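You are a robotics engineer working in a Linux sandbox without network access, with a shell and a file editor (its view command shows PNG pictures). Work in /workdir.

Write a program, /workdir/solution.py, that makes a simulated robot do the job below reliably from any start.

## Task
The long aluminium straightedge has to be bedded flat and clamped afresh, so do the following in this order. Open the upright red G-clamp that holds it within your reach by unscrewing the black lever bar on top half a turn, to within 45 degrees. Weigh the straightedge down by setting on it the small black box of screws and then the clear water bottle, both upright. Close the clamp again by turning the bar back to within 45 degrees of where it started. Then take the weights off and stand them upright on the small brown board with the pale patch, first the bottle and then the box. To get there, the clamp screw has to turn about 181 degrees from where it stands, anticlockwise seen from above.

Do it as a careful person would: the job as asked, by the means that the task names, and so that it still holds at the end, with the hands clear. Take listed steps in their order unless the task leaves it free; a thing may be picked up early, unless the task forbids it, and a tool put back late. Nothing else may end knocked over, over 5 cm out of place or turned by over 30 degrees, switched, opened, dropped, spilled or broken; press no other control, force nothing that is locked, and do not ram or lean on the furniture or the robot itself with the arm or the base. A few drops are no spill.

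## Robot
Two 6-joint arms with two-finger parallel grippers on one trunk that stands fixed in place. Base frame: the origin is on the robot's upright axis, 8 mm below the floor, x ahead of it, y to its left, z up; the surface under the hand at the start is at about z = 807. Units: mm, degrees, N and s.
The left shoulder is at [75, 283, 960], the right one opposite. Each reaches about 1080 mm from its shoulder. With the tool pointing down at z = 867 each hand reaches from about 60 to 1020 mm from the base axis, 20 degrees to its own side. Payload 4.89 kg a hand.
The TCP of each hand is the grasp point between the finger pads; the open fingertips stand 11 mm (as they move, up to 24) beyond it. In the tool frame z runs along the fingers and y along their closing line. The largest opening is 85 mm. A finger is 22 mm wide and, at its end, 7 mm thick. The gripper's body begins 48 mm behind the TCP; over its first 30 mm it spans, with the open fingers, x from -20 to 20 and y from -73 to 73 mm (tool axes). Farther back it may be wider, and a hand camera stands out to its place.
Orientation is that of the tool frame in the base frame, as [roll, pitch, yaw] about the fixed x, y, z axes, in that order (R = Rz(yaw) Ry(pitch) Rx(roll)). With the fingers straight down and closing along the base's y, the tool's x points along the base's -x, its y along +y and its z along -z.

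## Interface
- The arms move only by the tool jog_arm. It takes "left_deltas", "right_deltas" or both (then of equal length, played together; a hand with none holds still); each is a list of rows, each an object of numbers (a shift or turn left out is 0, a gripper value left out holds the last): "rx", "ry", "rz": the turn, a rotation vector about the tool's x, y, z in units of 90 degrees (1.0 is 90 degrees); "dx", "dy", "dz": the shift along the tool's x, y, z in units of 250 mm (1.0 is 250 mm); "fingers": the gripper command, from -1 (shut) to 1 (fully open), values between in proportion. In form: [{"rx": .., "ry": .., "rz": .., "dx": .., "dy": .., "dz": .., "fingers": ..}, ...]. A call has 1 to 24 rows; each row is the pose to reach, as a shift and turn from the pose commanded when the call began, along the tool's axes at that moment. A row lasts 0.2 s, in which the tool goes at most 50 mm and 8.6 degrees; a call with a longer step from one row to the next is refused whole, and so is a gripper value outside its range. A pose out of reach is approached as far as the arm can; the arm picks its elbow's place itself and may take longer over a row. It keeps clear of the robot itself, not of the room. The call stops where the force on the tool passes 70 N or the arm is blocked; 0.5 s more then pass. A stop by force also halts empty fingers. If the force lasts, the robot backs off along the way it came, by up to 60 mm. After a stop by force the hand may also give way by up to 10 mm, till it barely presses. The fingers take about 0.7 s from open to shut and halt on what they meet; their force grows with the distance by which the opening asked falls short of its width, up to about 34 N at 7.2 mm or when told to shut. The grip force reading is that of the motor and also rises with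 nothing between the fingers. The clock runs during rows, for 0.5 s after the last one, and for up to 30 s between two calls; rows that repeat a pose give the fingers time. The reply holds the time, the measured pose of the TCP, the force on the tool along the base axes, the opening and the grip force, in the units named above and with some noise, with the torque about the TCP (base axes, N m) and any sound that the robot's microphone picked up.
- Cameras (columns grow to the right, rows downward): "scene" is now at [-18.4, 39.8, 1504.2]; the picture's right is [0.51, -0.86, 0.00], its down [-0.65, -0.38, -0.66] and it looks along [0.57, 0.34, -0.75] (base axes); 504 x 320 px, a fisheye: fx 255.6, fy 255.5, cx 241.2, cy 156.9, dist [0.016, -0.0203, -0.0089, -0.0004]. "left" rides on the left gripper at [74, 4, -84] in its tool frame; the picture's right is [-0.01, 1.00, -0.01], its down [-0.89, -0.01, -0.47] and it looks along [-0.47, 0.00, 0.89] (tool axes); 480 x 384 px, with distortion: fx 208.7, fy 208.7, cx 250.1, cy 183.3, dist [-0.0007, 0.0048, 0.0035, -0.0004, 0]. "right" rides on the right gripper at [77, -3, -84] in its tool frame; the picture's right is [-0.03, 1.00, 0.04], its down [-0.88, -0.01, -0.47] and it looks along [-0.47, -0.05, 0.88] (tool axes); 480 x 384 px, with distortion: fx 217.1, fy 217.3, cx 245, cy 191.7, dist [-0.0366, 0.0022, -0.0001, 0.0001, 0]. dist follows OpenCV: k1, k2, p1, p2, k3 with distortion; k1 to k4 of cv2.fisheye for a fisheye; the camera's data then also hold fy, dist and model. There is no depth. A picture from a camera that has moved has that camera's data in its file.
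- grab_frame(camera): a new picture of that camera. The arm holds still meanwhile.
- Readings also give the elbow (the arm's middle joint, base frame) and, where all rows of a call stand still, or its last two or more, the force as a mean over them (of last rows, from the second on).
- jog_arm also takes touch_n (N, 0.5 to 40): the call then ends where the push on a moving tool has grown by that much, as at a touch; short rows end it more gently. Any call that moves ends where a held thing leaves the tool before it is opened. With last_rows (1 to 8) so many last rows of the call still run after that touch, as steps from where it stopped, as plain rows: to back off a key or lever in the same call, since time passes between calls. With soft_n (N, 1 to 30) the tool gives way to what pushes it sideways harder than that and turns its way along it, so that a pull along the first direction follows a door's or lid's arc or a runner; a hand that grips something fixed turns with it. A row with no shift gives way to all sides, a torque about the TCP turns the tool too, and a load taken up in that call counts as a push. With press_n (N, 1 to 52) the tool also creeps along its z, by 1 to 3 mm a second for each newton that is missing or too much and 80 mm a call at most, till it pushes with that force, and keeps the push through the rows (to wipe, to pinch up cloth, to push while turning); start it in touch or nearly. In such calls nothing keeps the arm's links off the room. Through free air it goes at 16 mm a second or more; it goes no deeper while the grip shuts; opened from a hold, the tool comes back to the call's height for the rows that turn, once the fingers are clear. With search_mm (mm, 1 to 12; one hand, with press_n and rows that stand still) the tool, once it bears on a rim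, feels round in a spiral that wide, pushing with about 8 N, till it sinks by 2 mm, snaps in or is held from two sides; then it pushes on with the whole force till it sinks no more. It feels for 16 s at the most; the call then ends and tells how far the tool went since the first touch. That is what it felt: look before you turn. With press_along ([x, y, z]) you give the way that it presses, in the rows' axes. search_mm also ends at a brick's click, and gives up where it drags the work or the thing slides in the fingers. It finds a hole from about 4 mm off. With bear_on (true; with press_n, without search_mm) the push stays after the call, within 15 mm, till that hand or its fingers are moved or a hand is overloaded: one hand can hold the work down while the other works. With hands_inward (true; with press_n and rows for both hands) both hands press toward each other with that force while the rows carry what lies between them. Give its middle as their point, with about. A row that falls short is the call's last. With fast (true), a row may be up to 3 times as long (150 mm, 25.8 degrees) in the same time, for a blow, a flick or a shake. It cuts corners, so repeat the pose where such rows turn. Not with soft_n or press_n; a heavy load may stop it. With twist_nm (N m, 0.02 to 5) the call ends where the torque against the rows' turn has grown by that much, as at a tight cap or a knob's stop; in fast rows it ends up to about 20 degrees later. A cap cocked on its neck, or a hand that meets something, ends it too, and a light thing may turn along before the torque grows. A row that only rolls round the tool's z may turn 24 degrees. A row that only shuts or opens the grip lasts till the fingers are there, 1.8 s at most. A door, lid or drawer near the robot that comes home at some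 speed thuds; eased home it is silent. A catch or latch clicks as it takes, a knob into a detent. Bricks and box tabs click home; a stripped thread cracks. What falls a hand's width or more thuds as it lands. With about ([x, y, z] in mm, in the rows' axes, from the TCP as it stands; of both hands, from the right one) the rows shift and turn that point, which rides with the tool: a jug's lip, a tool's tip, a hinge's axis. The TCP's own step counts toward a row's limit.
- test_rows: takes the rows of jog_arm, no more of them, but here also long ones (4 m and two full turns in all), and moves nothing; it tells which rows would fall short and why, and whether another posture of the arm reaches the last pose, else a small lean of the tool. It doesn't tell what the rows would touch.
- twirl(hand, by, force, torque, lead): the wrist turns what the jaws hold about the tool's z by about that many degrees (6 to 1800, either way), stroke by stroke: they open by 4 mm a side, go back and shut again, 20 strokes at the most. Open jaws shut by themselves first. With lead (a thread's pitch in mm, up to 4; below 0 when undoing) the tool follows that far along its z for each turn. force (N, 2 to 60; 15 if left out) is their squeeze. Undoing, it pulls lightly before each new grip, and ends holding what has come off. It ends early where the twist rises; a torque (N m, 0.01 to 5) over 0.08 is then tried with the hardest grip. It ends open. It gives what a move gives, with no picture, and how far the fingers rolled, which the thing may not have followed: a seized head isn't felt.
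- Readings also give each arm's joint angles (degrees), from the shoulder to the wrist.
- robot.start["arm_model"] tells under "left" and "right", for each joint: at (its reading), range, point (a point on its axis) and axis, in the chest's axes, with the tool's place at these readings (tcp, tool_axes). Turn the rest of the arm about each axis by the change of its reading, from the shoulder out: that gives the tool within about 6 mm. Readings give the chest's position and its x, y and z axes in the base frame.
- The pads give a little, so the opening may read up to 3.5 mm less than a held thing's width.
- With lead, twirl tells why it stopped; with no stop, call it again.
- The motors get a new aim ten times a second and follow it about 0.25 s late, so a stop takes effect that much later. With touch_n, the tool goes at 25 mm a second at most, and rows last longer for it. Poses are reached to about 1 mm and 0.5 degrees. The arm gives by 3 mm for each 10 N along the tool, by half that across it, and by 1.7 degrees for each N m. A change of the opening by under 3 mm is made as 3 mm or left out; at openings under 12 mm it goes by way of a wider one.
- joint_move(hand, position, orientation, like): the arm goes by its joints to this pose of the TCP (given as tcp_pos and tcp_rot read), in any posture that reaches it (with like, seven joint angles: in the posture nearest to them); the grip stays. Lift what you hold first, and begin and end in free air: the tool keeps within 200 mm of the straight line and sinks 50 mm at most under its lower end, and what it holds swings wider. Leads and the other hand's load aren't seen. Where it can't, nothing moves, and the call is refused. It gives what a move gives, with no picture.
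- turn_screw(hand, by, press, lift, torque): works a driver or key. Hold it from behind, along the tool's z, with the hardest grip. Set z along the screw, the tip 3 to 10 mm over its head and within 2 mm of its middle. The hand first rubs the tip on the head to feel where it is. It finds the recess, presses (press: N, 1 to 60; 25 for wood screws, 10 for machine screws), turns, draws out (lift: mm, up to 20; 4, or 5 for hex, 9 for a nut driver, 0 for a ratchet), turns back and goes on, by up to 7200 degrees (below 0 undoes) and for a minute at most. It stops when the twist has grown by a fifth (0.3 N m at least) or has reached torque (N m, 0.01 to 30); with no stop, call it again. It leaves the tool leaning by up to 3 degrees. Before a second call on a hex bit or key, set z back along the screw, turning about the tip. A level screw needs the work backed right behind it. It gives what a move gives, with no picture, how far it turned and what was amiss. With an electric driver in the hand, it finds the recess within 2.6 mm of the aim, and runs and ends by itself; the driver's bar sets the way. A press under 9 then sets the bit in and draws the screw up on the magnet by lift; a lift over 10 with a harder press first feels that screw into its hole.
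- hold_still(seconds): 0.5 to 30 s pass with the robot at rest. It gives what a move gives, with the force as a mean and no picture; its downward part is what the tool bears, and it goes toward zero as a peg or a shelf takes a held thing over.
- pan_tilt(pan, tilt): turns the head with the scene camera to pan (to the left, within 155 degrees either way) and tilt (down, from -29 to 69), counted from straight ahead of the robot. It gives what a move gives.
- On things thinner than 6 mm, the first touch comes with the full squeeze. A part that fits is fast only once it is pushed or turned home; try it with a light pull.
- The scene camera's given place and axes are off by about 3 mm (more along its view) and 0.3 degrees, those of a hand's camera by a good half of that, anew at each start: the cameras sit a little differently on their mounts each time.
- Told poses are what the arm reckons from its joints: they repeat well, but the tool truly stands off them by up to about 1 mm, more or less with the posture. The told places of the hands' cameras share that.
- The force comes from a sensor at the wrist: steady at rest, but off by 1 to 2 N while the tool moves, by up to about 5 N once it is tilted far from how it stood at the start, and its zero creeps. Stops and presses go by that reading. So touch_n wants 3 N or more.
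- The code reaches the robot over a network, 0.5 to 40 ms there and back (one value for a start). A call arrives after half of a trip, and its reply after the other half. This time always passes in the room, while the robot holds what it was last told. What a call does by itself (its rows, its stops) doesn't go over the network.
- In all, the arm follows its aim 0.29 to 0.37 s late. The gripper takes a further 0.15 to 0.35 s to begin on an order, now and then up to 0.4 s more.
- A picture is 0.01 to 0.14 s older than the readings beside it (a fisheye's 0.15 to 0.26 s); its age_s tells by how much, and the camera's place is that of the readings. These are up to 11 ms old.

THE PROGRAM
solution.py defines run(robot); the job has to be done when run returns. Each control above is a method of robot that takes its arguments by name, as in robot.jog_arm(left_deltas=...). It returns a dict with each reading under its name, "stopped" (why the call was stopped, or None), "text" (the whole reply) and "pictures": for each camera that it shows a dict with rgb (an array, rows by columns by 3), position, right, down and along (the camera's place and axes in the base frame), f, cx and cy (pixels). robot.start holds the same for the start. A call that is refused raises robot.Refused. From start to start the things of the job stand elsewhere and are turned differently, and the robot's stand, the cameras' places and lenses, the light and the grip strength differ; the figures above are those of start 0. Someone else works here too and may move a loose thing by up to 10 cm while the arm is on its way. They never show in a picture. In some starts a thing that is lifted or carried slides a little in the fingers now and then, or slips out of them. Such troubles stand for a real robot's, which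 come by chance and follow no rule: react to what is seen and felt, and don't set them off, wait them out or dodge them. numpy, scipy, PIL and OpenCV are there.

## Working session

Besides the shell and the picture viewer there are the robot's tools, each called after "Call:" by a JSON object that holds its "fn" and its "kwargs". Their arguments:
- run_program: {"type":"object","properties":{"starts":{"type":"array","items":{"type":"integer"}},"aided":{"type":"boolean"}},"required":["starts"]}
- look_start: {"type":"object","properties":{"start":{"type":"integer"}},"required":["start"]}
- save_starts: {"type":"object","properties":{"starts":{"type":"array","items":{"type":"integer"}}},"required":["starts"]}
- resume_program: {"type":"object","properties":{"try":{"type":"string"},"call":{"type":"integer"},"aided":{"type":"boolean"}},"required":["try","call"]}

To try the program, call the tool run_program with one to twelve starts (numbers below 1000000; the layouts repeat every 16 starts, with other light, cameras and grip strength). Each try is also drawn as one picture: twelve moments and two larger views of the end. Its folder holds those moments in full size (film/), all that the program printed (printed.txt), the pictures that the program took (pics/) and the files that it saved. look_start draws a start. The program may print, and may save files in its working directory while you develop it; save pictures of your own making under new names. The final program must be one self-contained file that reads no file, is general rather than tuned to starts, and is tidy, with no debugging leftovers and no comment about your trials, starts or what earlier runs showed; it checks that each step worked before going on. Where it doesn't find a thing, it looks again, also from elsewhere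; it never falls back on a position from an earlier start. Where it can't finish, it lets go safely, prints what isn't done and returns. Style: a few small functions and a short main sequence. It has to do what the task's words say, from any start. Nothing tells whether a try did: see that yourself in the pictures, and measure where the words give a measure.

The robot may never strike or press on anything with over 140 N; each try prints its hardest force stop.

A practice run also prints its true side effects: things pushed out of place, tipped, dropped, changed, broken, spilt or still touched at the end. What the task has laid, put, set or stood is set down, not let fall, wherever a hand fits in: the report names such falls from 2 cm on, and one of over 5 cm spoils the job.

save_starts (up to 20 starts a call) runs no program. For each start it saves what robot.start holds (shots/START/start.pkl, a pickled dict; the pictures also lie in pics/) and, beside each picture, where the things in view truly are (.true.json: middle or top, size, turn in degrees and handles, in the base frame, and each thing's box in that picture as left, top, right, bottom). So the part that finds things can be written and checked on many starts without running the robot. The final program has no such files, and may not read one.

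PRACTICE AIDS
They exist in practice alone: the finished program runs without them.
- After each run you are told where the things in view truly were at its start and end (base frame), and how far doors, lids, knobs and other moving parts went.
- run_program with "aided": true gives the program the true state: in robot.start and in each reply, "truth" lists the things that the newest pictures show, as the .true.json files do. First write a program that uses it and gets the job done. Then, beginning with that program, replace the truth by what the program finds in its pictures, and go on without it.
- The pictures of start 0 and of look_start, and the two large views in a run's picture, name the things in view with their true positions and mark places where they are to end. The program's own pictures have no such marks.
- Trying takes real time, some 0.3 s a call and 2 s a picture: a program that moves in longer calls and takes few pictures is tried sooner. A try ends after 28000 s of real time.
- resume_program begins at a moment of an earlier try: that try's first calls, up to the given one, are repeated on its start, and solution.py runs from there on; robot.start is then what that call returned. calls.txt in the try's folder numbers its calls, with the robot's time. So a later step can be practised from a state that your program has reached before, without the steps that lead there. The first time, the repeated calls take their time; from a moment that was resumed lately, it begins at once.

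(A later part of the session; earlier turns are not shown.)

Call:
{"fn": "run_program", "kwargs": {"starts": [0,1,2], "aided": true}}

```text
start 0: the program ran to its end; ended at 67 s after 48 calls; force stops 0; side effects: none; picture: runs/005_start0/film.png
truly, at the start (base frame, mm): clamp screw middle [498.0, 59.0, 973.0], turned to 3655.5 degrees (shut 0.0, open 16650.0); box of wood screws middle [745.0, -203.0, 833.0], turned -93.0 degrees; aluminium straightedge middle [770.0, 77.0, 810.0], turned -86.0 degrees; water bottle middle [973.0, -160.0, 914.0], turned -41.0 degrees; laminated test board middle [573.0, 391.0, 816.0], turned 179.0 degrees; router switch middle [468.0, -218.0, 877.0], turned to -12.0 degrees (shut -12.0, open 12.0); base clamp knob middle [544.0, -233.0, 891.0], turned to -0.0 degrees (shut 0.0, open 180.0); depth wheel middle [513.0, -273.0, 887.0], turned to -0.0 degrees (shut -160.0, open 91.0); trim router middle [497.0, -244.0, 844.0], turned 59.0 degrees; spindle lock middle [519.0, -205.0, 839.0], slid to 0.0 (shut 0.0, open 12.0); router base middle [552.0, -269.0, 847.0], slid to -0.0 (shut -14.0, open 8.0); collet nut middle [575.0, -283.0, 848.0], turned to 240.0 degrees (shut 0.0, open 240.0); near g-clamp middle [467.0, 93.0, 873.0], turned -48.0 degrees; clamp pad middle [498.0, 59.0, 819.0], slid to 40.6 (shut 0.0, open 185.0)
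truly, at the end (base frame, mm): clamp screw middle [500.0, 59.0, 973.0], turned to 3662.4 degrees (shut 0.0, open 16650.0); box of wood screws middle [745.0, -203.0, 833.0], turned -93.0 degrees; aluminium straightedge middle [770.0, 77.0, 810.0], turned -86.0 degrees; water bottle middle [973.0, -160.0, 914.0], turned -41.0 degrees; laminated test board middle [573.0, 391.0, 816.0], turned 179.0 degrees; near g-clamp middle [467.0, 90.0, 873.0], turned -43.0 degrees; clamp pad middle [500.0, 59.0, 819.0], slid to 40.7 (shut 0.0, open 185.0); depth wheel middle [513.0, -273.0, 887.0], turned to -0.0 degrees (shut -160.0, open 91.0); base clamp knob middle [544.0, -233.0, 891.0], turned to -0.0 degrees (shut 0.0, open 180.0); router switch middle [468.0, -218.0, 877.0], turned to -12.0 degrees (shut -12.0, open 12.0); collet nut middle [575.0, -283.0, 848.0], turned to 240.0 degrees (shut 0.0, open 240.0); router base middle [552.0, -269.0, 847.0], slid to -0.0 (shut -14.0, open 8.0); trim router middle [497.0, -244.0, 844.0], turned 59.0 degrees; spindle lock middle [519.0, -205.0, 839.0], slid to 0.0 (shut 0.0, open 12.0); short masking tape strip middle [598.0, -480.0, 808.0], its own corners [[577.0, -508.0, 809.0], [596.0, -456.0, 808.0], [620.0, -443.0, 811.0], [598.0, -514.0, 809.0]], 100% lying open; v-groove router bit middle [640.0, -380.0, 811.0], turned -138.0 degrees
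truly, parts that move: clamp screw turns from 0 (shut) to 16650 (open) degrees: 3655.5 at the start, 3655.5 to 3832.6 on the way, 3662.4 at the end; router switch turns from -12 (shut) to 12 (open) degrees: -12 at the start, -12 to -12 on the way, -12 at the end; base clamp knob turns from 0 (shut) to 180 (open) degrees: -0 at the start, -0 to -0 on the way, -0 at the end; depth wheel turns from -160 (shut) to 91 (open) degrees: -0 at the start, -0 to -0 on the way, -0 at the end; spindle lock slides from 0 (shut) to 12 (open) mm: 0 at the start, 0 to 0 on the way, 0 at the end; router base slides from -14 (shut) to 8 (open) mm: -0 at the start, -0 to -0 on the way, -0 at the end; collet nut turns from 0 (shut) to 240 (open) degrees: 240 at the start, 240 to 240 on the way, 240 at the end; clamp pad slides from 0 (shut) to 185 (open) mm: 40.6 at the start, 40.6 to 42.6 on the way, 40.7 at the end
-111.0 F [1.8, -0.3, 0.7] T [-0.2, -0.44, 0.06] w 18.3 33.5 177.1 [498.0, 59.0, 814.0] [-0.06, 0.03, 1.0] -38.0
turn [484.9, 67.6, 1058.2] -129.3 F [3.2, -0.5, 0.4] T [-0.32, -0.5, 0.2] w 17.7 33.6 177.1 [498.0, 59.0, 814.0] [-0.06, 0.03, 1.0] -38.0
turn [485.8, 67.1, 1058.1] -148.0 F [3.6, -2.7, 0.0] T [-0.47, -0.54, 0.27] w 17.7 33.7 161.5 [498.0, 59.0, 814.0] [-0.05, 0.03, 1.0] -39.0
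turn [487.2, 66.7, 1058.0] -166.7 F [9.0, -6.4, 0.2] T [-0.49, -0.3, 0.35] w 17.7 33.9 144.3 [499.0, 59.0, 814.0] [-0.05, 0.03, 1.0] -39.0
turn [487.9, 66.1, 1058.2] 175.0 F [12.1, -9.5, 0.1] T [-0.43, -0.3, 0.44] w 17.7 33.4 127.4 [499.0, 60.0, 814.0] [-0.05, 0.03, 1.0] -40.0
turn [489.2, 65.2, 1058.2] 155.9 F [13.0, -8.0, 0.3] T [-0.22, -0.2, 0.46] w 17.1 33.8 109.0 [499.0, 59.0, 814.0] [-0.04, 0.02, 1.0] -40.0
turn [490.9, 64.0, 1058.2] 137.4 F [12.2, -6.5, 0.3] T [0.0, -0.19, 0.44] w 17.1 34.1 91.1 [499.0, 59.0, 814.0] [-0.03, 0.02, 1.0] -41.0
turn [492.9, 62.8, 1058.2] 118.8 F [10.1, -3.4, 0.9] T [0.1, -0.09, 0.4] w 17.1 33.5 72.7 [499.0, 59.0, 814.0] [-0.03, 0.01, 1.0] -41.0
turn [494.7, 61.7, 1057.9] 100.0 F [9.2, -3.5, 0.2] T [0.21, -0.22, 0.4] w 17.1 33.7 54.1 [499.0, 59.0, 814.0] [-0.02, 0.01, 1.0] -42.0
turn [496.7, 61.5, 1058.1] 81.6 F [10.2, -4.5, 0.9] T [-0.05, -0.13, 0.45] w 17.1 33.7 35.9 [499.0, 59.0, 813.0] [-0.01, 0.01, 1.0] -42.0
turn [496.8, 61.1, 1058.0] 76.5 F [11.3, -5.4, 0.4] T [0.03, -0.12, 0.46] w 17.1 33.7 31.2 [499.0, 59.0, 813.0] [-0.01, 0.01, 1.0] -42.0
turn [498.2, 60.6, 1057.9] 71.3 F [6.1, -4.5, 0.0] T [0.07, -0.16, 0.39] w 17.1 33.3 26.2 [500.0, 59.0, 813.0] [-0.01, 0.0, 1.0] -42.0
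turn [498.7, 60.3, 1057.9] 66.7 F [5.1, -2.3, 0.6] T [-0.12, -0.02, 0.39] w 17.1 34.2 21.8 [500.0, 59.0, 813.0] [0.0, 0.0, 1.0] -43.0
turn [499.2, 59.9, 1057.8] 61.4 F [3.2, -1.8, 0.6] T [0.02, 0.08, 0.37] w 17.1 34.3 16.6 [500.0, 59.0, 813.0] [0.0, 0.0, 1.0] -43.0
turn [500.1, 59.8, 1058.0] 56.8 F [-2.2, -0.4, -1.5] T [0.16, -0.02, 0.39] w 17.1 34.1 12.2 [500.0, 59.0, 813.0] [0.0, 0.0, 1.0] -43.0
turn [500.3, 59.7, 1058.0] 51.4 F [-2.9, -0.6, -1.8] T [0.2, 0.02, 0.52] w 17.1 34.3 7.0 [500.0, 59.0, 813.0] [0.0, 0.0, 1.0] -43.0
open [500.2, 59.9, 1059.3] 50.4 F [-0.3, 1.4, -0.2] T [-0.2, -0.04, 0.0] w 50.4 0.0 6.9 [500.0, 59.0, 813.0] [0.0, 0.0, 1.0] -43.0
{'name': 'clamp screw', 'centre': [500.0, 59.0, 973.0], 'handles': [[511.0, 98.0, 1053.0]], 'moves': 'turns', 'axis': [0.0, 0.0, 1.0], 'pivot': [500.0, 59.0, 813.0], 'now': 3662.4, 'shut_open': [0.0, 16650.0]}

start 1: the program ran to its end; ended at 67 s after 48 calls; force stops 0; side effects: none; picture: runs/005_start1/film.png
truly, at the start (base frame, mm): clamp screw middle [544.0, 100.0, 961.0], turned to 3655.5 degrees (shut 0.0, open 16650.0); box of wood screws middle [785.0, -134.0, 822.0], turned -93.0 degrees; aluminium straightedge middle [816.0, 118.0, 799.0], turned -86.0 degrees; water bottle middle [1046.0, -43.0, 902.0], turned 50.0 degrees; laminated test board middle [606.0, 382.0, 805.0], turned 86.0 degrees; router switch middle [516.0, -178.0, 865.0], turned to -12.0 degrees (shut -12.0, open 12.0); base clamp knob middle [591.0, -192.0, 879.0], turned to -0.0 degrees (shut 0.0, open 180.0); depth wheel middle [561.0, -232.0, 875.0], turned to -0.0 degrees (shut -160.0, open 91.0); trim router middle [544.0, -204.0, 832.0], turned 59.0 degrees; spindle lock middle [566.0, -165.0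, 827.0], slid to 0.0 (shut 0.0, open 12.0); router base middle [599.0, -228.0, 835.0], slid to -0.0 (shut -14.0, open 8.0); near g-clamp middle [513.0, 133.0, 861.0], turned -48.0 degrees; collet nut middle [622.0, -242.0, 836.0], turned to 240.0 degrees (shut 0.0, open 240.0)
truly, at the end (base frame, mm): clamp screw middle [547.0, 100.0, 961.0], turned to 3662.8 degrees (shut 0.0, open 16650.0); box of wood screws middle [785.0, -134.0, 822.0], turned -93.0 degrees; aluminium straightedge middle [816.0, 118.0, 799.0], turned -86.0 degrees; water bottle middle [1046.0, -43.0, 902.0], turned 50.0 degrees; laminated test board middle [606.0, 382.0, 805.0], turned 86.0 degrees; near g-clamp middle [514.0, 131.0, 861.0], turned -43.0 degrees; clamp pad middle [547.0, 100.0, 808.0], slid to 40.7 (shut 0.0, open 185.0); depth wheel middle [561.0, -232.0, 875.0], turned to -0.0 degrees (shut -160.0, open 91.0); router switch middle [516.0, -178.0, 865.0], turned to -12.0 degrees (shut -12.0, open 12.0); base clamp knob middle [591.0, -192.0, 879.0], turned to -0.0 degrees (shut 0.0, open 180.0); spindle lock middle [566.0, -165.0, 827.0], slid to 0.0 (shut 0.0, open 12.0); collet nut middle [622.0, -242.0, 836.0], turned to 240.0 degrees (shut 0.0, open 240.0); router spindle middle [616.0, -238.0, 836.0], turned to 0.0 degrees (shut 0.0, open 360.0); router base middle [599.0, -228.0, 835.0], slid to -0.0 (shut -14.0, open 8.0); trim router middle [544.0, -204.0, 832.0], turned 59.0 degrees; short masking tape strip middle [647.0, -439.0, 796.0], its own corners [[625.0, -467.0, 797.0], [644.0, -415.0, 796.0], [668.0, -402.0, 800.0], [647.0, -473.0, 797.0]], 100% lying open
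truly, parts that move: clamp screw turns from 0 (shut) to 16650 (open) degrees: 3655.5 at the start, 3655.5 to 3814.3 on the way, 3662.8 at the end; router switch turns from -12 (shut) to 12 (open) degrees: -12 at the start, -12 to -12 on the way, -12 at the end; base clamp knob turns from 0 (shut) to 180 (open) degrees: -0 at the start, -0 to -0 on the way, -0 at the end; depth wheel turns from -160 (shut) to 91 (open) degrees: -0 at the start, -0 to -0 on the way, -0 at the end; spindle lock slides from 0 (shut) to 12 (open) mm: 0 at the start, 0 to 0 on the way, 0 at the end; router base slides from -14 (shut) to 8 (open) mm: -0 at the start, -0 to -0 on the way, -0 at the end; collet nut turns from 0 (shut) to 240 (open) degrees: 240 at the start, 240 to 240 on the way, 240 at the end; clamp pad slides from 0 (shut) to 185 (open) mm: 40.6 at the start, 40.6 to 42.4 on the way, 40.7 at the end
, 0.0] w 18.4 23.0 158.8 [546.0, 100.0, 802.0] [-0.05, 0.03, 1.0] -38.0
turn [532.5, 105.4, 1046.7] -145.9 F [0.7, -1.4, 0.3] T [-0.34, -0.34, 0.08] w 17.6 22.7 158.8 [546.0, 100.0, 802.0] [-0.05, 0.03, 1.0] -38.0
turn [533.3, 105.6, 1046.6] -162.3 F [1.7, -2.0, 0.3] T [-0.31, -0.29, 0.21] w 17.6 22.7 147.2 [546.0, 100.0, 802.0] [-0.05, 0.03, 1.0] -38.0
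turn [533.7, 105.1, 1046.5] -178.7 F [5.5, -4.1, 0.4] T [-0.18, -0.07, 0.29] w 17.6 22.5 131.7 [546.0, 100.0, 802.0] [-0.05, 0.02, 1.0] -39.0
turn [534.4, 104.3, 1046.4] 164.7 F [8.5, -3.8, 0.0] T [0.09, -0.18, 0.33] w 17.3 23.3 116.0 [546.0, 100.0, 802.0] [-0.04, 0.02, 1.0] -39.0
turn [535.8, 104.5, 1046.6] 147.8 F [12.5, -5.8, -0.1] T [0.18, -0.26, 0.42] w 17.6 23.0 99.7 [546.0, 100.0, 802.0] [-0.04, 0.02, 1.0] -40.0
turn [537.4, 103.3, 1046.6] 131.3 F [12.4, -3.9, 0.6] T [0.09, -0.15, 0.42] w 17.6 22.6 83.6 [546.0, 100.0, 802.0] [-0.03, 0.01, 1.0] -40.0
turn [539.5, 103.2, 1046.7] 114.6 F [13.1, -3.3, 0.2] T [0.16, -0.12, 0.45] w 17.6 22.8 67.3 [546.0, 100.0, 802.0] [-0.03, 0.01, 1.0] -41.0
turn [541.5, 102.1, 1046.5] 98.1 F [13.1, -1.8, 0.4] T [0.05, -0.25, 0.41] w 18.1 22.6 51.8 [546.0, 100.0, 802.0] [-0.02, 0.0, 1.0] -41.0
turn [543.2, 101.8, 1046.5] 81.8 F [12.0, -0.8, 0.0] T [0.16, -0.29, 0.44] w 18.1 22.8 36.2 [546.0, 100.0, 802.0] [-0.01, 0.0, 1.0] -42.0
turn [543.7, 101.7, 1046.6] 76.2 F [12.8, -0.8, -0.2] T [-0.03, -0.3, 0.45] w 18.4 23.3 32.3 [547.0, 100.0, 802.0] [-0.01, 0.0, 1.0] -42.0
turn [544.4, 101.8, 1046.6] 71.5 F [9.6, -2.3, 0.2] T [-0.01, -0.21, 0.38] w 18.4 23.1 27.8 [547.0, 100.0, 802.0] [-0.01, 0.0, 1.0] -42.0
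turn [545.6, 101.1, 1046.6] 66.4 F [5.3, 0.1, 0.0] T [-0.02, -0.25, 0.36] w 17.6 22.7 21.9 [547.0, 100.0, 802.0] [-0.01, 0.0, 1.0] -42.0
turn [546.7, 101.0, 1046.6] 61.6 F [3.2, -1.6, 0.0] T [0.02, -0.19, 0.35] w 17.6 21.9 16.9 [547.0, 100.0, 802.0] [0.0, 0.0, 1.0] -42.0
turn [547.2, 100.9, 1046.6] 56.7 F [1.6, -1.3, 0.3] T [0.0, -0.16, 0.38] w 17.6 22.6 12.0 [547.0, 100.0, 802.0] [0.0, 0.0, 1.0] -42.0
turn [547.2, 100.9, 1046.6] 51.5 F [-0.3, -1.3, 0.3] T [-0.06, -0.23, 0.48] w 17.6 23.3 7.3 [547.0, 100.0, 802.0] [0.0, 0.0, 1.0] -43.0
open [547.4, 101.8, 1046.4] 50.4 F [-0.6, -0.3, 0.3] T [0.04, -0.08, 0.0] w 50.0 0.1 7.3 [547.0, 100.0, 802.0] [0.0, 0.0, 1.0] -43.0
{'name': 'clamp screw', 'centre': [547.0, 100.0, 961.0], 'handles': [[558.0, 139.0, 1042.0]], 'moves': 'turns', 'axis': [0.0, 0.0, 1.0], 'pivot': [547.0, 100.0, 802.0], 'now': 3662.8, 'shut_open': [0.0, 16650.0]}

start 2: the program ran to its end; ended at 67 s after 48 calls; force stops 0; side effects: none; picture: runs/005_start2/film.png
truly, at the start (base frame, mm): clamp screw middle [549.0, -1.0, 968.0], turned to 3655.5 degrees (shut 0.0, open 16650.0); box of wood screws middle [801.0, -275.0, 828.0], turned 95.0 degrees; aluminium straightedge middle [822.0, 3.0, 805.0], turned -89.0 degrees; water bottle middle [948.0, -295.0, 909.0], turned -93.0 degrees; laminated test board middle [674.0, 392.0, 811.0], turned 53.0 degrees; base clamp knob middle [580.0, -295.0, 886.0], turned to -0.0 degrees (shut 0.0, open 180.0); router switch middle [505.0, -276.0, 872.0], turned to -12.0 degrees (shut -12.0, open 12.0); depth wheel middle [547.0, -333.0, 882.0], turned to -0.0 degrees (shut -160.0, open 91.0); trim router middle [533.0, -304.0, 839.0], turned 56.0 degrees; spindle lock middle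 [556.0, -266.0, 834.0], slid to 0.0 (shut 0.0, open 12.0); router base middle [586.0, -331.0, 842.0], slid to -0.0 (shut -14.0, open 8.0); collet nut middle [608.0, -346.0, 843.0], turned to 240.0 degrees (shut 0.0, open 240.0); near g-clamp middle [521.0, 34.0, 868.0], turned -51.0 degrees; clamp pad middle [549.0, -1.0, 814.0], slid to 40.6 (shut 0.0, open 185.0)
truly, at the end (base frame, mm): clamp screw middle [545.0, -3.0, 968.0], turned to 3676.3 degrees (shut 0.0, open 16650.0); box of wood screws middle [801.0, -275.0, 828.0], turned 95.0 degrees; aluminium straightedge middle [822.0, 2.0, 805.0], turned -89.0 degrees; water bottle middle [948.0, -295.0, 909.0], turned -93.0 degrees; laminated test board middle [674.0, 392.0, 811.0], turned 53.0 degrees; near g-clamp middle [526.0, 37.0, 867.0], turned -64.0 degrees; clamp pad middle [545.0, -3.0, 815.0], slid to 40.9 (shut 0.0, open 185.0); depth wheel middle [547.0, -333.0, 882.0], turned to -0.0 degrees (shut -160.0, open 91.0); base clamp knob middle [580.0, -295.0, 886.0], turned to -0.0 degrees (shut 0.0, open 180.0); router switch middle [505.0, -276.0, 872.0], turned to -12.0 degrees (shut -12.0, open 12.0); router base middle [586.0, -331.0, 842.0], slid to -0.0 (shut -14.0, open 8.0); collet nut middle [608.0, -346.0, 843.0], turned to 240.0 degrees (shut 0.0, open 240.0); trim router middle [533.0, -304.0, 839.0], turned 56.0 degrees; spindle lock middle [556.0, -266.0, 834.0], slid to 0.0 (shut 0.0, open 12.0); v-groove router bit middle [651.0, -439.0, 806.0], turned -99.0 degrees; short masking tape strip middle [621.0, -544.0, 803.0], its own corners [[599.0, -571.0, 804.0], [620.0, -520.0, 803.0], [645.0, -509.0, 806.0], [619.0, -579.0, 804.0]], 100% lying open
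truly, parts that move: clamp screw turns from 0 (shut) to 16650 (open) degrees: 3655.5 at the start, 3655.5 to 3816 on the way, 3676.3 at the end; base clamp knob turns from 0 (shut) to 180 (open) degrees: -0 at the start, -0 to -0 on the way, -0 at the end; router switch turns from -12 (shut) to 12 (open) degrees: -12 at the start, -12 to -12 on the way, -12 at the end; depth wheel turns from -160 (shut) to 91 (open) degrees: -0 at the start, -0 to -0 on the way, -0 at the end; spindle lock slides from 0 (shut) to 12 (open) mm: 0 at the start, 0 to 0 on the way, 0 at the end; router base slides from -14 (shut) to 8 (open) mm: -0 at the start, -0 to -0 on the way, -0 at the end; collet nut turns from 0 (shut) to 240 (open) degrees: 240 at the start, 240 to 240 on the way, 240 at the end; clamp pad slides from 0 (shut) to 185 (open) mm: 40.6 at the start, 40.6 to 42.4 on the way, 40.9 at the end
 [0.7, -1.1, -1.0] T [-0.14, -0.26, 0.03] w 18.4 31.7 160.5 [550.0, 0.0, 809.0] [-0.05, 0.03, 1.0] -41.0
turn [537.1, 5.5, 1053.4] -147.4 F [0.3, -0.7, -0.1] T [-0.43, -0.45, 0.02] w 18.1 31.4 160.5 [548.0, -1.0, 809.0] [-0.04, 0.03, 1.0] -50.0
turn [536.5, 5.7, 1053.3] -163.9 F [0.5, -0.3, -0.3] T [-0.42, -0.34, 0.05] w 18.1 31.6 160.5 [545.0, -3.0, 809.0] [-0.03, 0.04, 1.0] -63.0
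turn [536.4, 5.7, 1053.4] 179.6 F [0.3, -0.9, -0.5] T [-0.56, -0.2, 0.14] w 17.3 31.5 150.9 [545.0, -3.0, 809.0] [-0.02, 0.03, 1.0] -63.0
turn [536.8, 5.7, 1053.4] 162.2 F [-0.1, -0.2, -0.5] T [-0.42, -0.07, 0.15] w 17.3 31.8 133.6 [545.0, -3.0, 809.0] [-0.02, 0.03, 1.0] -64.0
turn [536.7, 6.2, 1053.4] 145.5 F [-0.5, 1.0, 2.1] T [-0.2, -0.03, 0.17] w 17.3 31.9 117.2 [545.0, -3.0, 809.0] [-0.02, 0.03, 1.0] -64.0
turn [537.3, 5.5, 1053.2] 129.1 F [0.3, 2.0, 2.2] T [0.07, -0.27, 0.18] w 16.7 31.9 101.1 [545.0, -3.0, 809.0] [-0.02, 0.02, 1.0] -64.0
turn [538.0, 5.5, 1053.2] 111.9 F [5.8, -2.0, -1.1] T [0.32, -0.34, 0.34] w 17.3 31.8 83.8 [545.0, -3.0, 809.0] [-0.02, 0.02, 1.0] -64.0
turn [539.6, 4.7, 1052.9] 95.2 F [10.6, -5.4, -0.3] T [0.27, -0.47, 0.46] w 17.3 31.7 67.3 [545.0, -3.0, 809.0] [-0.02, 0.02, 1.0] -64.0
turn [541.3, 3.6, 1052.8] 78.5 F [17.7, -8.0, 0.2] T [0.0, -0.34, 0.59] w 17.3 31.4 51.1 [545.0, -3.0, 808.0] [-0.02, 0.01, 1.0] -64.0
turn [541.5, 3.4, 1052.8] 73.6 F [20.1, -8.6, -0.3] T [-0.04, -0.45, 0.62] w 17.7 31.9 47.1 [545.0, -3.0, 808.0] [-0.02, 0.01, 1.0] -64.0
turn [542.7, 2.5, 1052.9] 68.1 F [12.6, -5.5, -0.5] T [-0.22, -0.39, 0.49] w 17.7 32.2 41.4 [545.0, -3.0, 808.0] [-0.01, 0.01, 1.0] -64.0
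turn [544.4, 1.7, 1052.9] 62.9 F [4.9, -3.0, -1.3] T [-0.16, -0.37, 0.35] w 17.3 31.9 35.7 [545.0, -3.0, 808.0] [-0.01, 0.01, 1.0] -64.0
turn [546.6, 0.9, 1052.9] 58.3 F [1.0, -1.1, -0.2] T [-0.21, -0.04, 0.23] w 17.3 31.5 30.9 [545.0, -3.0, 808.0] [0.0, 0.0, 1.0] -64.0
turn [547.3, 0.7, 1053.0] 53.3 F [-2.7, -1.5, -0.4] T [0.03, -0.11, 0.27] w 17.3 31.6 25.9 [545.0, -3.0, 808.0] [0.0, 0.0, 1.0] -64.0
turn [547.6, 0.3, 1052.9] 48.3 F [-2.6, -2.3, -1.0] T [0.1, -0.05, 0.33] w 17.3 31.9 20.8 [545.0, -3.0, 808.0] [0.0, 0.0, 1.0] -64.0
open [547.8, 1.4, 1053.0] 47.8 F [0.2, -0.1, -0.6] T [0.0, 0.02, -0.01] w 50.4 0.0 20.8 [545.0, -3.0, 808.0] [0.0, 0.0, 1.0] -64.0
{'name': 'clamp screw', 'centre': [545.0, -3.0, 968.0], 'handles': [[561.0, 34.0, 1048.0]], 'moves': 'turns', 'axis': [0.0, 0.0, 1.0], 'pivot': [545.0, -3.0, 808.0], 'now': 3676.3, 'shut_open': [0.0, 16650.0]}
```

```bash
cd /workdir && for i in 1 2; do cut -c1-170 runs/005_start$i/printed.txt | head -15; done
```

```text
down [543.8, 99.6, 1046.3] 61.5 F [-0.5, -0.1, 0.2] T [0.01, -0.07, 0.01] w 50.5 0.1 0.0 [544.0, 100.0, 802.0] [0.0, 0.0, 1.0] -48.0
shut [543.9, 99.5, 1046.3] 61.5 F [0.1, -0.5, 1.1] T [0.01, 0.0, 0.0] w 17.6 23.3 0.0 [544.0, 100.0, 802.0] [0.0, 0.0, 1.0] -48.0
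turn [543.9, 99.3, 1046.3] 66.3 F [0.0, 0.3, 0.3] T [-0.07, -0.05, -0.12] w 17.6 22.4 0.0 [544.0, 100.0, 802.0] [0.0, 0.0, 1.0] -48.0
turn [544.0, 99.9, 1046.3] 71.4 F [0.5, -2.0, 0.1] T [-0.02, -0.03, -0.07] w 17.6 23.2 0.1 [544.0, 100.0, 802.0] [0.0, 0.0, 1.0] -48.0
turn [544.1, 100.1, 1046.3] 76.6 F [-0.2, 0.7, 0.2] T [-0.05, -0.05, -0.03] w 17.3 22.5 0.1 [544.0, 100.0, 802.0] [0.0, 0.0, 1.0] -48.0
turn [543.8, 99.5, 1046.4] 95.8 F [-0.9, 0.3, 0.3] T [0.03, -0.07, -0.17] w 17.3 23.1 13.5 [544.0, 100.0, 802.0] [0.0, 0.0, 1.0] -47.0
turn [543.4, 100.4, 1046.3] 115.3 F [-0.7, -1.5, 0.0] T [-0.02, 0.0, -0.14] w 17.3 23.1 32.8 [544.0, 100.0, 802.0] [0.0, 0.0, 1.0] -47.0
turn [544.4, 100.3, 1046.6] 135.2 F [-0.9, 1.1, 2.7] T [0.05, -0.02, -0.13] w 17.3 22.8 42.9 [545.0, 100.0, 802.0] [0.0, 0.0, 1.0] -38.0
turn [544.0, 99.5, 1046.5] 153.9 F [-1.7, 2.1, 3.6] T [0.03, -0.04, -0.16] w 17.3 22.7 61.5 [545.0, 100.0, 802.0] [-0.01, 0.0, 1.0] -38.0
turn [544.2, 100.4, 1046.6] 173.8 F [-2.3, 1.1, 3.0] T [-0.01, 0.03, -0.15] w 17.3 22.8 81.5 [546.0, 100.0, 802.0] [-0.01, 0.0, 1.0] -38.0
turn [543.9, 100.4, 1046.6] -166.7 F [-1.4, 0.9, 3.2] T [0.02, -0.01, -0.15] w 17.3 22.2 100.7 [546.0, 100.0, 802.0] [-0.01, 0.0, 1.0] -38.0
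turn [543.5, 99.7, 1046.5] -147.6 F [-1.1, 0.3, 4.7] T [-0.14, 0.0, -0.15] w 17.3 23.0 119.8 [546.0, 100.0, 802.0] [-0.01, 0.0, 1.0] -37.0
turn [544.0, 100.5, 1046.4] -127.6 F [-2.0, 0.2, 5.5] T [-0.09, -0.04, -0.15] w 17.3 23.1 139.7 [546.0, 100.0, 802.0] [-0.01, 0.0, 1.0] -37.0
turn [544.4, 100.6, 1046.3] -108.5 F [-1.6, 1.0, 5.3] T [0.0, -0.03, -0.16] w 17.3 23.0 158.7 [546.0, 100.0, 802.0] [-0.01, 0.0, 1.0] -37.0
open [544.2, 100.7, 1046.4] -108.5 F [-0.6, -0.5, 0.0] T [0.08, -0.08, 0.0] w 50.5 0.2 158.8 [546.0, 100.0, 802.0] [-0.05, 0.03, 1.0] -38.0
down [549.5, -1.2, 1052.4] 58.4 F [0.8, -0.2, 0.0] T [0.03, 0.11, 0.02] w 50.4 0.0 0.0 [549.0, -1.0, 808.0] [0.0, 0.0, 1.0] -51.0
shut [549.0, -1.0, 1052.4] 58.5 F [0.2, -0.1, 0.6] T [-0.03, -0.12, 0.04] w 17.7 31.9 0.0 [549.0, -1.0, 808.0] [0.0, 0.0, 1.0] -51.0
turn [549.0, -1.0, 1052.4] 62.8 F [-0.8, -0.3, -0.8] T [0.05, -0.07, -0.15] w 17.7 31.6 0.1 [549.0, -1.0, 808.0] [0.0, 0.0, 1.0] -51.0
turn [549.0, -1.0, 1052.4] 68.4 F [-0.6, 0.0, -0.3] T [0.02, -0.09, -0.1] w 17.7 31.6 0.1 [549.0, -1.0, 808.0] [0.0, 0.0, 1.0] -51.0
turn [549.0, -1.1, 1052.4] 73.4 F [-0.2, -0.6, 0.0] T [0.07, -0.04, -0.06] w 17.3 32.1 0.2 [549.0, -1.0, 808.0] [0.0, 0.0, 1.0] -51.0
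turn [549.1, -1.1, 1052.5] 92.5 F [-0.2, 0.6, 0.0] T [-0.05, -0.05, -0.14] w 16.7 31.8 15.7 [549.0, -1.0, 808.0] [0.0, 0.0, 1.0] -51.0
turn [549.0, -0.7, 1052.7] 112.3 F [-0.2, 1.9, -0.3] T [-0.09, 0.06, -0.08] w 16.7 31.9 34.8 [549.0, -1.0, 808.0] [0.0, 0.0, 1.0] -50.0
turn [548.3, -0.9, 1052.6] 131.7 F [-0.7, 3.0, 2.4] T [0.0, 0.01, -0.08] w 16.7 31.7 45.1 [549.0, 0.0, 809.0] [-0.01, 0.0, 1.0] -41.0
turn [548.9, -0.9, 1052.7] 150.9 F [-1.2, 2.1, 3.3] T [0.08, -0.07, -0.13] w 16.7 31.8 63.8 [549.0, 0.0, 809.0] [0.0, 0.0, 1.0] -41.0
turn [549.1, -0.5, 1052.7] 170.9 F [-1.0, 2.4, 3.5] T [0.33, 0.05, -0.14] w 16.7 31.5 83.6 [549.0, 0.0, 809.0] [0.0, 0.0, 1.0] -41.0
turn [549.0, -0.6, 1052.7] -170.3 F [-1.1, 2.9, 5.1] T [0.34, 0.07, -0.15] w 16.7 31.7 102.4 [550.0, 0.0, 809.0] [0.0, 0.0, 1.0] -41.0
turn [548.8, -0.5, 1052.7] -150.5 F [-1.9, 2.7, 4.1] T [0.12, 0.08, -0.15] w 16.7 32.8 122.2 [550.0, 0.0, 809.0] [0.0, 0.0, 1.0] -41.0
turn [548.7, -0.6, 1052.7] -131.1 F [-1.0, 2.0, 3.9] T [-0.01, 0.05, -0.16] w 16.7 31.5 141.5 [550.0, 0.0, 809.0] [-0.01, 0.0, 1.0] -41.0
turn [548.5, -0.6, 1052.7] -111.9 F [-1.7, 1.4, 6.3] T [-0.05, -0.06, -0.15] w 16.7 31.7 160.5 [550.0, 0.0, 809.0] [0.0, -0.01, 1.0] -41.0
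open [548.2, -0.2, 1052.7] -111.9 F [0.2, 0.2, -1.0] T [-0.02, 0.04, 0.01] w 50.4 0.0 160.5 [550.0, 0.0, 809.0] [-0.05, 0.03, 1.0] -41.0
```

```bash
cd /workdir && cat > solution.py <<'E'
import itertools, pickle
from dataclasses import dataclass, replace

import cv2
import numpy as np
from scipy.spatial.transform import Rotation

UP = np.array([0.0, 0.0, 1.0])
OPEN = 85.0


class Failed(Exception):
    pass


def heading(yaw):
    a = np.radians(yaw)
    return np.stack([np.cos(a), np.sin(a), np.zeros_like(a)], -1)


def bearing(v):
    return np.degrees(np.arctan2(v[..., 1], v[..., 0]))


def wrap(angle, period=360.0):
    return (angle + period / 2) % period - period / 2


def norm(v):
    return np.linalg.norm(v, axis=-1)


def tool_axes(pose):
    ahead, tilt = heading(pose[..., 3]), np.radians(pose[..., 4:5])
    z = ahead * np.sin(tilt) - UP * np.cos(tilt)
    y = heading(pose[..., 3] + 90)
    return np.stack([np.cross(y, z), y, z], -1)


def shifted(pose, by):
    pose = np.array(pose, float)
    pose[..., :3] += by
    return pose


def backed(pose, by):
    return shifted(pose, -by * tool_axes(pose)[..., 2])


def along(*poses, steps=6):
    return np.concatenate([np.linspace(a, b, steps) for a, b in zip(poses, poses[1:])])


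LOG = []
TRUE = {}
def note(r, tag):
    for t in (r['truth']['things'] if isinstance(r['truth'], dict) else r['truth']):
        if t['name'].startswith('clamp') and t['centre'][0] > 900: continue
        TRUE[t['name']] = t
    if tag: print(tag, ' | '.join('%s %s %s' % ([int(v) for v in TRUE[n]['centre']], int(TRUE[n]['yaw']), TRUE[n]['tilt']) for n in ('box of wood screws', 'water bottle', 'laminated test board') if n in TRUE))
def look(robot, camera):
    r = robot.grab_frame(camera=camera)
    note(r, '')
    LOG.append((STAGE[0], camera, r['pictures'][camera], dict(TRUE)))
STAGE = ['survey']


class Hand:
    def __init__(self, robot, side):
        self.robot, self.side, self.reply = robot, side, robot.start
        self.inward = -1 if side == "left" else 1
        self.base = np.add(robot.start["chest position"], robot.start["arm_model"][side]["point"][0])

    def read(self, name):
        return np.array(self.reply[f"{self.side}_{name}"], float)

    @property
    def axes(self):
        return Rotation.from_euler("xyz", self.read("tcp_rot"), degrees=True).as_matrix()

    @property
    def pose(self):
        at, axes = self.read("tcp_pos"), self.axes
        outward = bearing(at - self.base)
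        yaw = outward + wrap(bearing(axes[:, 1]) - 90 - outward)
        return np.r_[at, yaw, np.degrees(np.arctan2(axes[:, 2] @ heading(yaw), -axes[2, 2]))]

    def jog(self, rows, **options):
        self.reply = self.robot.jog_arm(**{f"{self.side}_deltas": rows}, **options)
        note(self.reply, '%5.1f %s %s w%.1f g%.0f F%s %s' % (self.reply['clock'], self.side[0], self.pose.round(0), self.read('width'), self.read('grip_force'), self.read('ft_force'), (self.reply['stopped'] or '')[:150]))
        extra = [(k, v) for k, v in self.reply.items() if not k.startswith(('left', 'right', 'chest', 'head', 'stopped')) and k not in ('text', 'truth', 'pictures', 'clock')]
        if extra: print('EXTRA', extra)
        return not self.reply["stopped"]

    def move(self, goal, step=30.0, turn=5.0, **options):
        while True:
            start, axes = self.pose, self.axes
            way = np.asarray(goal, float) - start
            count = max(3.0, norm(way[:3]) / step, norm(way[3:]) / turn)
            legs = int(np.ceil(count / 23))
            t = np.r_[np.linspace(0, 1, int(np.ceil(count / legs)) + 1)[1:], 1]
            poses = start + np.outer(t * t * (3 - 2 * t), way / legs)
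            shifts = (poses[:, :3] - start[:3]) @ axes / 250
            turns = Rotation.from_matrix(axes.T @ tool_axes(poses)).as_rotvec(degrees=True) / 90
            rows = [dict(zip(("dx", "dy", "dz", "rx", "ry", "rz"), row))
                    for row in np.hstack([shifts, turns]).tolist()]
            if not self.jog(rows, **options):
                return False
            if legs == 1:
                return True

    def fingers(self, opening):
        self.jog([{"fingers": 2 * opening / OPEN - 1}])
        return float(self.read("width"))

    def room(self, poses, obstacles, floor):
        at, axes = poses[..., :3], tool_axes(poses)
        x, y, z = axes[..., 0], axes[..., 1], axes[..., 2]
        wrist = at - 242 * z
        out = (wrist - self.base)[..., :2]
        swing = bearing(out) - self.inward * np.degrees(np.arcsin(134 / np.maximum(norm(out), 135)))
        side = heading(swing + 90)
        link = np.cross(z, side)
        link /= norm(link)[..., None]
        side = side * self.inward
        knuckle = wrist - 100 * link
        span = knuckle - 134 * side - self.base
        length = norm(span)[..., None]
        lead = np.minimum((length ** 2 + 425 ** 2 - 392 ** 2) / (2 * length), 425)
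        elbow = self.base + (lead * span + np.sqrt(425 ** 2 - lead ** 2) * np.cross(span, side) * self.inward) / length
        cuff = self.base + span
        balls = [(elbow + 138 * side, 70), (cuff - 25 * side, 48), (cuff + 65 * side, 42), (knuckle - 25 * link, 48),
                 (knuckle + 45 * link, 42), (wrist - 25 * z, 48), (at + 78 * x - 98 * z, 32)]
        balls += [(cuff + (elbow - cuff) * t, 45) for t in (0.15, 0.3, 0.5, 0.75)]
        balls += [(at - back * z, 44) for back in (110, 155, 200)]
        balls += [(at + s * 55 * y - 60 * z, 24) for s in (-1, 1)]
        centres, radii = np.stack([c for c, _ in balls], -2), np.array([r for _, r in balls])
        gaps = norm(centres[..., None, :] - obstacles[:, :3]) - radii[:, None] - obstacles[:, 3]
        return np.min([gaps.min((-1, -2)), (centres[..., 2] - radii).min(-1) - floor + 10,
                       2 * (816 - length[..., 0]), length[..., 0] - 240,
                       2 * (165 - abs(poses[..., 3] - swing))], 0)

    def travel(self, goal, obstacles, floor):
        start, goal = self.pose, np.asarray(goal, float)

        def above(pose, pull):
            inward = -heading(bearing(pose[:3] - self.base))
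            return shifted(pose, pull * inward + UP * max(0, floor + 350 - pose[2]))
        routes = [[goal]]
        for pull in (0, 70, 140):
            routes += [[above(goal, pull), goal], [above(start, pull), goal],
                       [above(start, pull), above(goal, pull), goal]]
        enough = min(50, *self.room(np.array([start, goal]), obstacles, floor)) - 5
        route = max(routes, key=lambda r: min(enough, self.room(along(start, *r, steps=20), obstacles, floor).min()))
        print('route', len(route), self.room(along(start, *route, steps=20), obstacles, floor).min())
        for pose in route:
            if not self.move(pose):
                raise Failed(f"the {self.side} arm was stopped on its way")


@dataclass
class Thing:
    name: str
    at: np.ndarray
    yaw: float = 0.0

    def balls(self):
        if self.name == 'box':
            return [(*(self.at + heading(self.yaw) * a + UP * 20), 46) for a in (-25, 25)]
        if self.name == 'bottle':
            return [(*(self.at + UP * h), r) for h, r in ((30, 36), (75, 36), (120, 36), (165, 28), (205, 22))]
        if self.name == 'router':
            return [(*(self.at + heading(self.yaw) * a + UP * 35), 52) for a in (-40, 20, 90)]
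        if self.name == 'clamp':
            b = [(*(self.at - UP * h), 20) for h in range(0, 241, 30)]
            b += [(*(self.at + heading(self.yaw) * a), 20) for a in (-50, -25, 25, 50)]
            b += [(*(self.at + heading(self.frame) * 90 - UP * h), 28) for h in range(70, 241, 40)]
            return b + [(*(self.at + heading(self.frame) * 45 - UP * 60), 28)]


def true(name):
    if name == 'clamp':
        c = TRUE['clamp screw']; p = np.array(c['pivot']); hub = p + (np.array(c['centre']) - p) * 1.5
        t = Thing('clamp', hub, bearing(np.array(c['handles'][0]) - hub)); t.frame = TRUE['near g-clamp']['yaw'] + 180
        t.now = c['now']
        return t
    t = TRUE[dict(box='box of wood screws', bottle='water bottle', board='laminated test board', rule='aluminium straightedge', router='trim router')[name]]
    if name in ('board', 'rule'):
        return Thing(name, np.r_[t['centre'][:2], t['foot_top_z'][1]], t['yaw'] + (90 if name == 'rule' else 0))
    if name != 'router' and t['tilt'] > 20: raise Failed(name + ' fell over')
    return Thing(name, np.r_[t['centre'][:2], t['foot_top_z'][0]], t['yaw'] - (90 if name == 'router' else 0))


PARK = dict(left=np.array([470., 400, 1230, -20, 18]), right=np.array([470., -400, 1230, 35, 28]))


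class Job:
    def __init__(self, robot):
        self.robot = robot
        self.left, self.right = Hand(robot, 'left'), Hand(robot, 'right')
        self.things = {}

    def obstacles(self, without=None):
        return np.array([b for n, t in self.things.items() if n != without for b in t.balls()])

    def go(self, hand, pose):
        hand.travel(pose, self.obstacles(), self.floor)

    def park(self, hand):
        self.go(hand, PARK[hand.side])

    def survey(self, tag):
        STAGE[0] = tag
        for c in ('scene', 'left', 'right'): look(self.robot, c)
        self.rule, self.board = true('rule'), true('board')
        self.floor = self.rule.at[2] - 6
        for n in ('clamp', 'box', 'bottle', 'router'): self.things[n] = true(n)

    def turn_screw(self, sense, target):
        hand = self.left
        STAGE[0] = 'clamp%d' % sense
        clamp = self.things['clamp']
        for yaw in (25, -55):
            self.go(hand, np.r_[clamp.at + UP * 85, yaw, 0]); look(self.robot, 'left')
        clamp = self.things['clamp'] = true('clamp')
        mid = bearing(clamp.at - hand.base) + 14 - sense * 100
        yaw = mid + wrap(clamp.yaw - mid, 180)
        hand.fingers(50)
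        hand.move(np.r_[clamp.at + UP * 45, yaw, 0]); STAGE[0] = 'clampnear%d' % sense; look(self.robot, 'left')
        hand.move(np.r_[clamp.at + UP * 4, yaw, 0], step=4, touch_n=6)
        hand.fingers(0); STAGE[0] = 'clampheld%d' % sense; look(self.robot, 'left')
        for i in range(16):
            left = target - true('clamp').now
            if abs(left) < 2: break
            by = np.clip(left, -20, 20)
            F = hand.read('ft_force') * [1, 1, 0]
            d = F * 0.2 * max(0, 1 - 2 / (norm(F) + 1e-6)) @ hand.axes / 250
            hand.jog([dict(dx=d[0] * t, dy=d[1] * t, rz=-by / 90 * t) for t in (.25, .5, .75, 1.)])
            if i in (4, 7): look(self.robot, 'left')
        look(self.robot, 'left')
        hand.fingers(50); hand.move(shifted(hand.pose, UP * 85)); hand.fingers(85)
        self.park(hand)

    def grips(self, hand, thing):
        out = bearing(thing.at - hand.base)
        if thing.name == 'box':
            yaw = out + wrap(thing.yaw - out, 180)
            return [(np.r_[thing.at + UP * 32, yaw + flip, tilt], 0.3 * abs(tilt) + 0.05 * abs(yaw + flip - out))
                    for flip in (-180, 0, 180) for tilt in (-20, -10, 0, 10, 20, 30)]
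        return [(np.r_[thing.at + UP * 122 - 3 * heading(out + turn), out + turn, tilt], 0.3 * abs(tilt - 55) + 0.05 * abs(turn))
                for turn in range(-60, 61, 10) for tilt in (55, 62)]

    def plan(self, hand, thing, spots, height):
        obstacles = self.obstacles(thing.name)
        best = None
        for grip, cost in self.grips(hand, thing):
            lifted = shifted(grip, UP * (height - thing.at[2]))
            first = min(40, hand.room(along(backed(grip, 90), grip, lifted, steps=3), obstacles, self.floor).min())
            if best and first - cost < best[0]: continue
            sets, costs = [], []
            for spot, extra in spots:
                out = bearing(spot.at - hand.base)
                if thing.name == 'box':
                    yaws = out + wrap(spot.yaw - out, 180) + np.array([-180, 0, 180])
                else:
                    yaws = out + np.arange(-80, 81, 10)
                for yaw in yaws:
                    off = Rotation.from_euler('z', yaw - grip[3], degrees=True).apply(grip[:3] - thing.at)
                    sets.append(np.r_[spot.at + off, yaw, grip[4]]); costs.append(cost + extra + 0.02 * abs(yaw - grip[3]))
            sets = np.array(sets); over = sets.copy(); over[:, 2] = lifted[2]
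            path = np.concatenate([np.linspace(lifted, over, 7), [sets, backed(sets, 45), backed(sets, 90)]])
            room = np.minimum(hand.room(path, obstacles, self.floor).min(0), first)
            line = np.linspace(lifted, over, 15)[..., None, :2]
            low = obstacles[obstacles[:, 2] - obstacles[:, 3] < height + (60 if thing.name == 'box' else 230)]
            room = np.minimum(room, (norm(line - low[:, :2]) - low[:, 3]).min((0, 2)) - (60 if thing.name == 'box' else 32))
            k = np.argmax(room - costs)
            if not best or room[k] - costs[k] > best[0]:
                best = room[k] - costs[k], grip, lifted, over[k], sets[k], room[k]
        print('PLAN', thing.name, hand.side, best[0], best[1].round(), best[4].round(), 'room', best[5])
        return best[1:5]

    def transfer(self, hand, name, spots):
        for attempt in range(5):
            thing = self.things[name]
            height = max(thing.at[2], spots[0][0].at[2]) + 16
            grip, lifted, over, down = self.plan(hand, thing, spots, height)
            moved = False
            for back in ((150, 70) if name == 'box' else (260, 160, 85)):
                STAGE[0] = '%s_%s_%d' % (name, hand.side, back)
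                pose = backed(grip, back)
                cands = np.array([shifted(backed(grip, b), UP * up - pull * heading(bearing(grip[:3] - hand.base))) for b, up in ((back, 0), (back*.7, back * .3), (back*.5, back*.5)) for pull in (0, 20, 40)])
                pose = cands[np.argmax(np.minimum(hand.room(cands, self.obstacles(), self.floor), 20))]
                self.go(hand, pose); look(self.robot, hand.side)
                self.things[name] = true(name)
                if norm(self.things[name].at - thing.at) > 4:
                    print('MOVED', name, back, thing.at, self.things[name].at); moved = True; break
            if moved: continue
            hand.move(backed(grip, 70))
            hand.move(grip, step=5, touch_n=5)
            if name == 'bottle':
                for w in (60, 56, 52): hand.fingers(w)
            hand.fingers(0)
            STAGE[0] = '%s_%s_held' % (name, hand.side)
            look(self.robot, hand.side)
            ok = hand.move(lifted, step=5) and hand.move(over, step=14, turn=4)
            if ok:
                look(self.robot, hand.side)
                if hand is self.left:
                    STAGE[0] = name + '_over'; look(self.robot, 'scene'); look(self.robot, 'right')
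                hand.move(shifted(down, -8 * UP), step=1.2, touch_n=4)
            else:
                print('LOST', name)
            hand.fingers(85)
            hand.move(backed(hand.pose, 90), step=12)
            STAGE[0] = '%s_%s_set' % (name, hand.side)
            look(self.robot, hand.side)
            if not ok:
                self.park(hand); self.survey('lost')
            self.things[name] = true(name)
            if ok: return
        raise Failed(name)

    def on_rule(self, name, best, spread):
        d = heading(self.rule.yaw); foot = self.rule.at + d * ((self.things['clamp'].at - self.rule.at) @ d)
        return [(Thing(name, foot + d * (best + s), self.rule.yaw), 0.1 * abs(s)) for s in spread]

    def on_board(self, name):
        b = self.board; d = heading(b.yaw)
        if name == 'bottle':
            away = heading(bearing(b.at - self.things['box'].at)) + 0.7 * heading(bearing(b.at - self.left.base))
            d = d * np.sign(d @ away)
            return [(Thing(name, b.at + d * s), 0.3 * abs(s - 80)) for s in (40, 60, 80)]
        d = d * np.sign(d @ (b.at - self.things['bottle'].at))
        return [(Thing(name, b.at + d * s, b.yaw + t), 0.2 * abs(s - 55) + 2 * abs(np.sin(np.radians(2 * t)))) for s in (45, 60, 72) for t in range(0, 180, 15)]


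def run(robot):
    np.set_printoptions(suppress=True, precision=1)
    note(robot.start, 'start')
    job = Job(robot)
    try:
        for h in (job.left, job.right): h.move(PARK[h.side])
        robot.pan_tilt(pan=0, tilt=42); robot.hold_still(seconds=0.5)
        job.survey('survey')
        job.turn_screw(1, 3655.5 + 181)
        job.survey('survey1')
        job.transfer(job.right, 'box', job.on_rule('box', 180, range(-40, 61, 20)))
        job.transfer(job.right, 'bottle', job.on_rule('bottle', 350, range(-40, 81, 20)))
        job.park(job.right)
        job.survey('survey2')
        job.turn_screw(-1, 3655.5 - 2)
        job.survey('survey3')
        job.transfer(job.left, 'bottle', job.on_board('bottle'))
        job.park(job.left)
        job.survey('survey4')
        job.transfer(job.left, 'box', job.on_board('box'))
        job.park(job.left)
        job.survey('survey5')
    except Failed as e:
        print('FAILED', e)
    finally:
        pickle.dump(LOG, open('log.pkl', 'wb'))
        print('.' * 3000)
E
```

```text
(no output)
```

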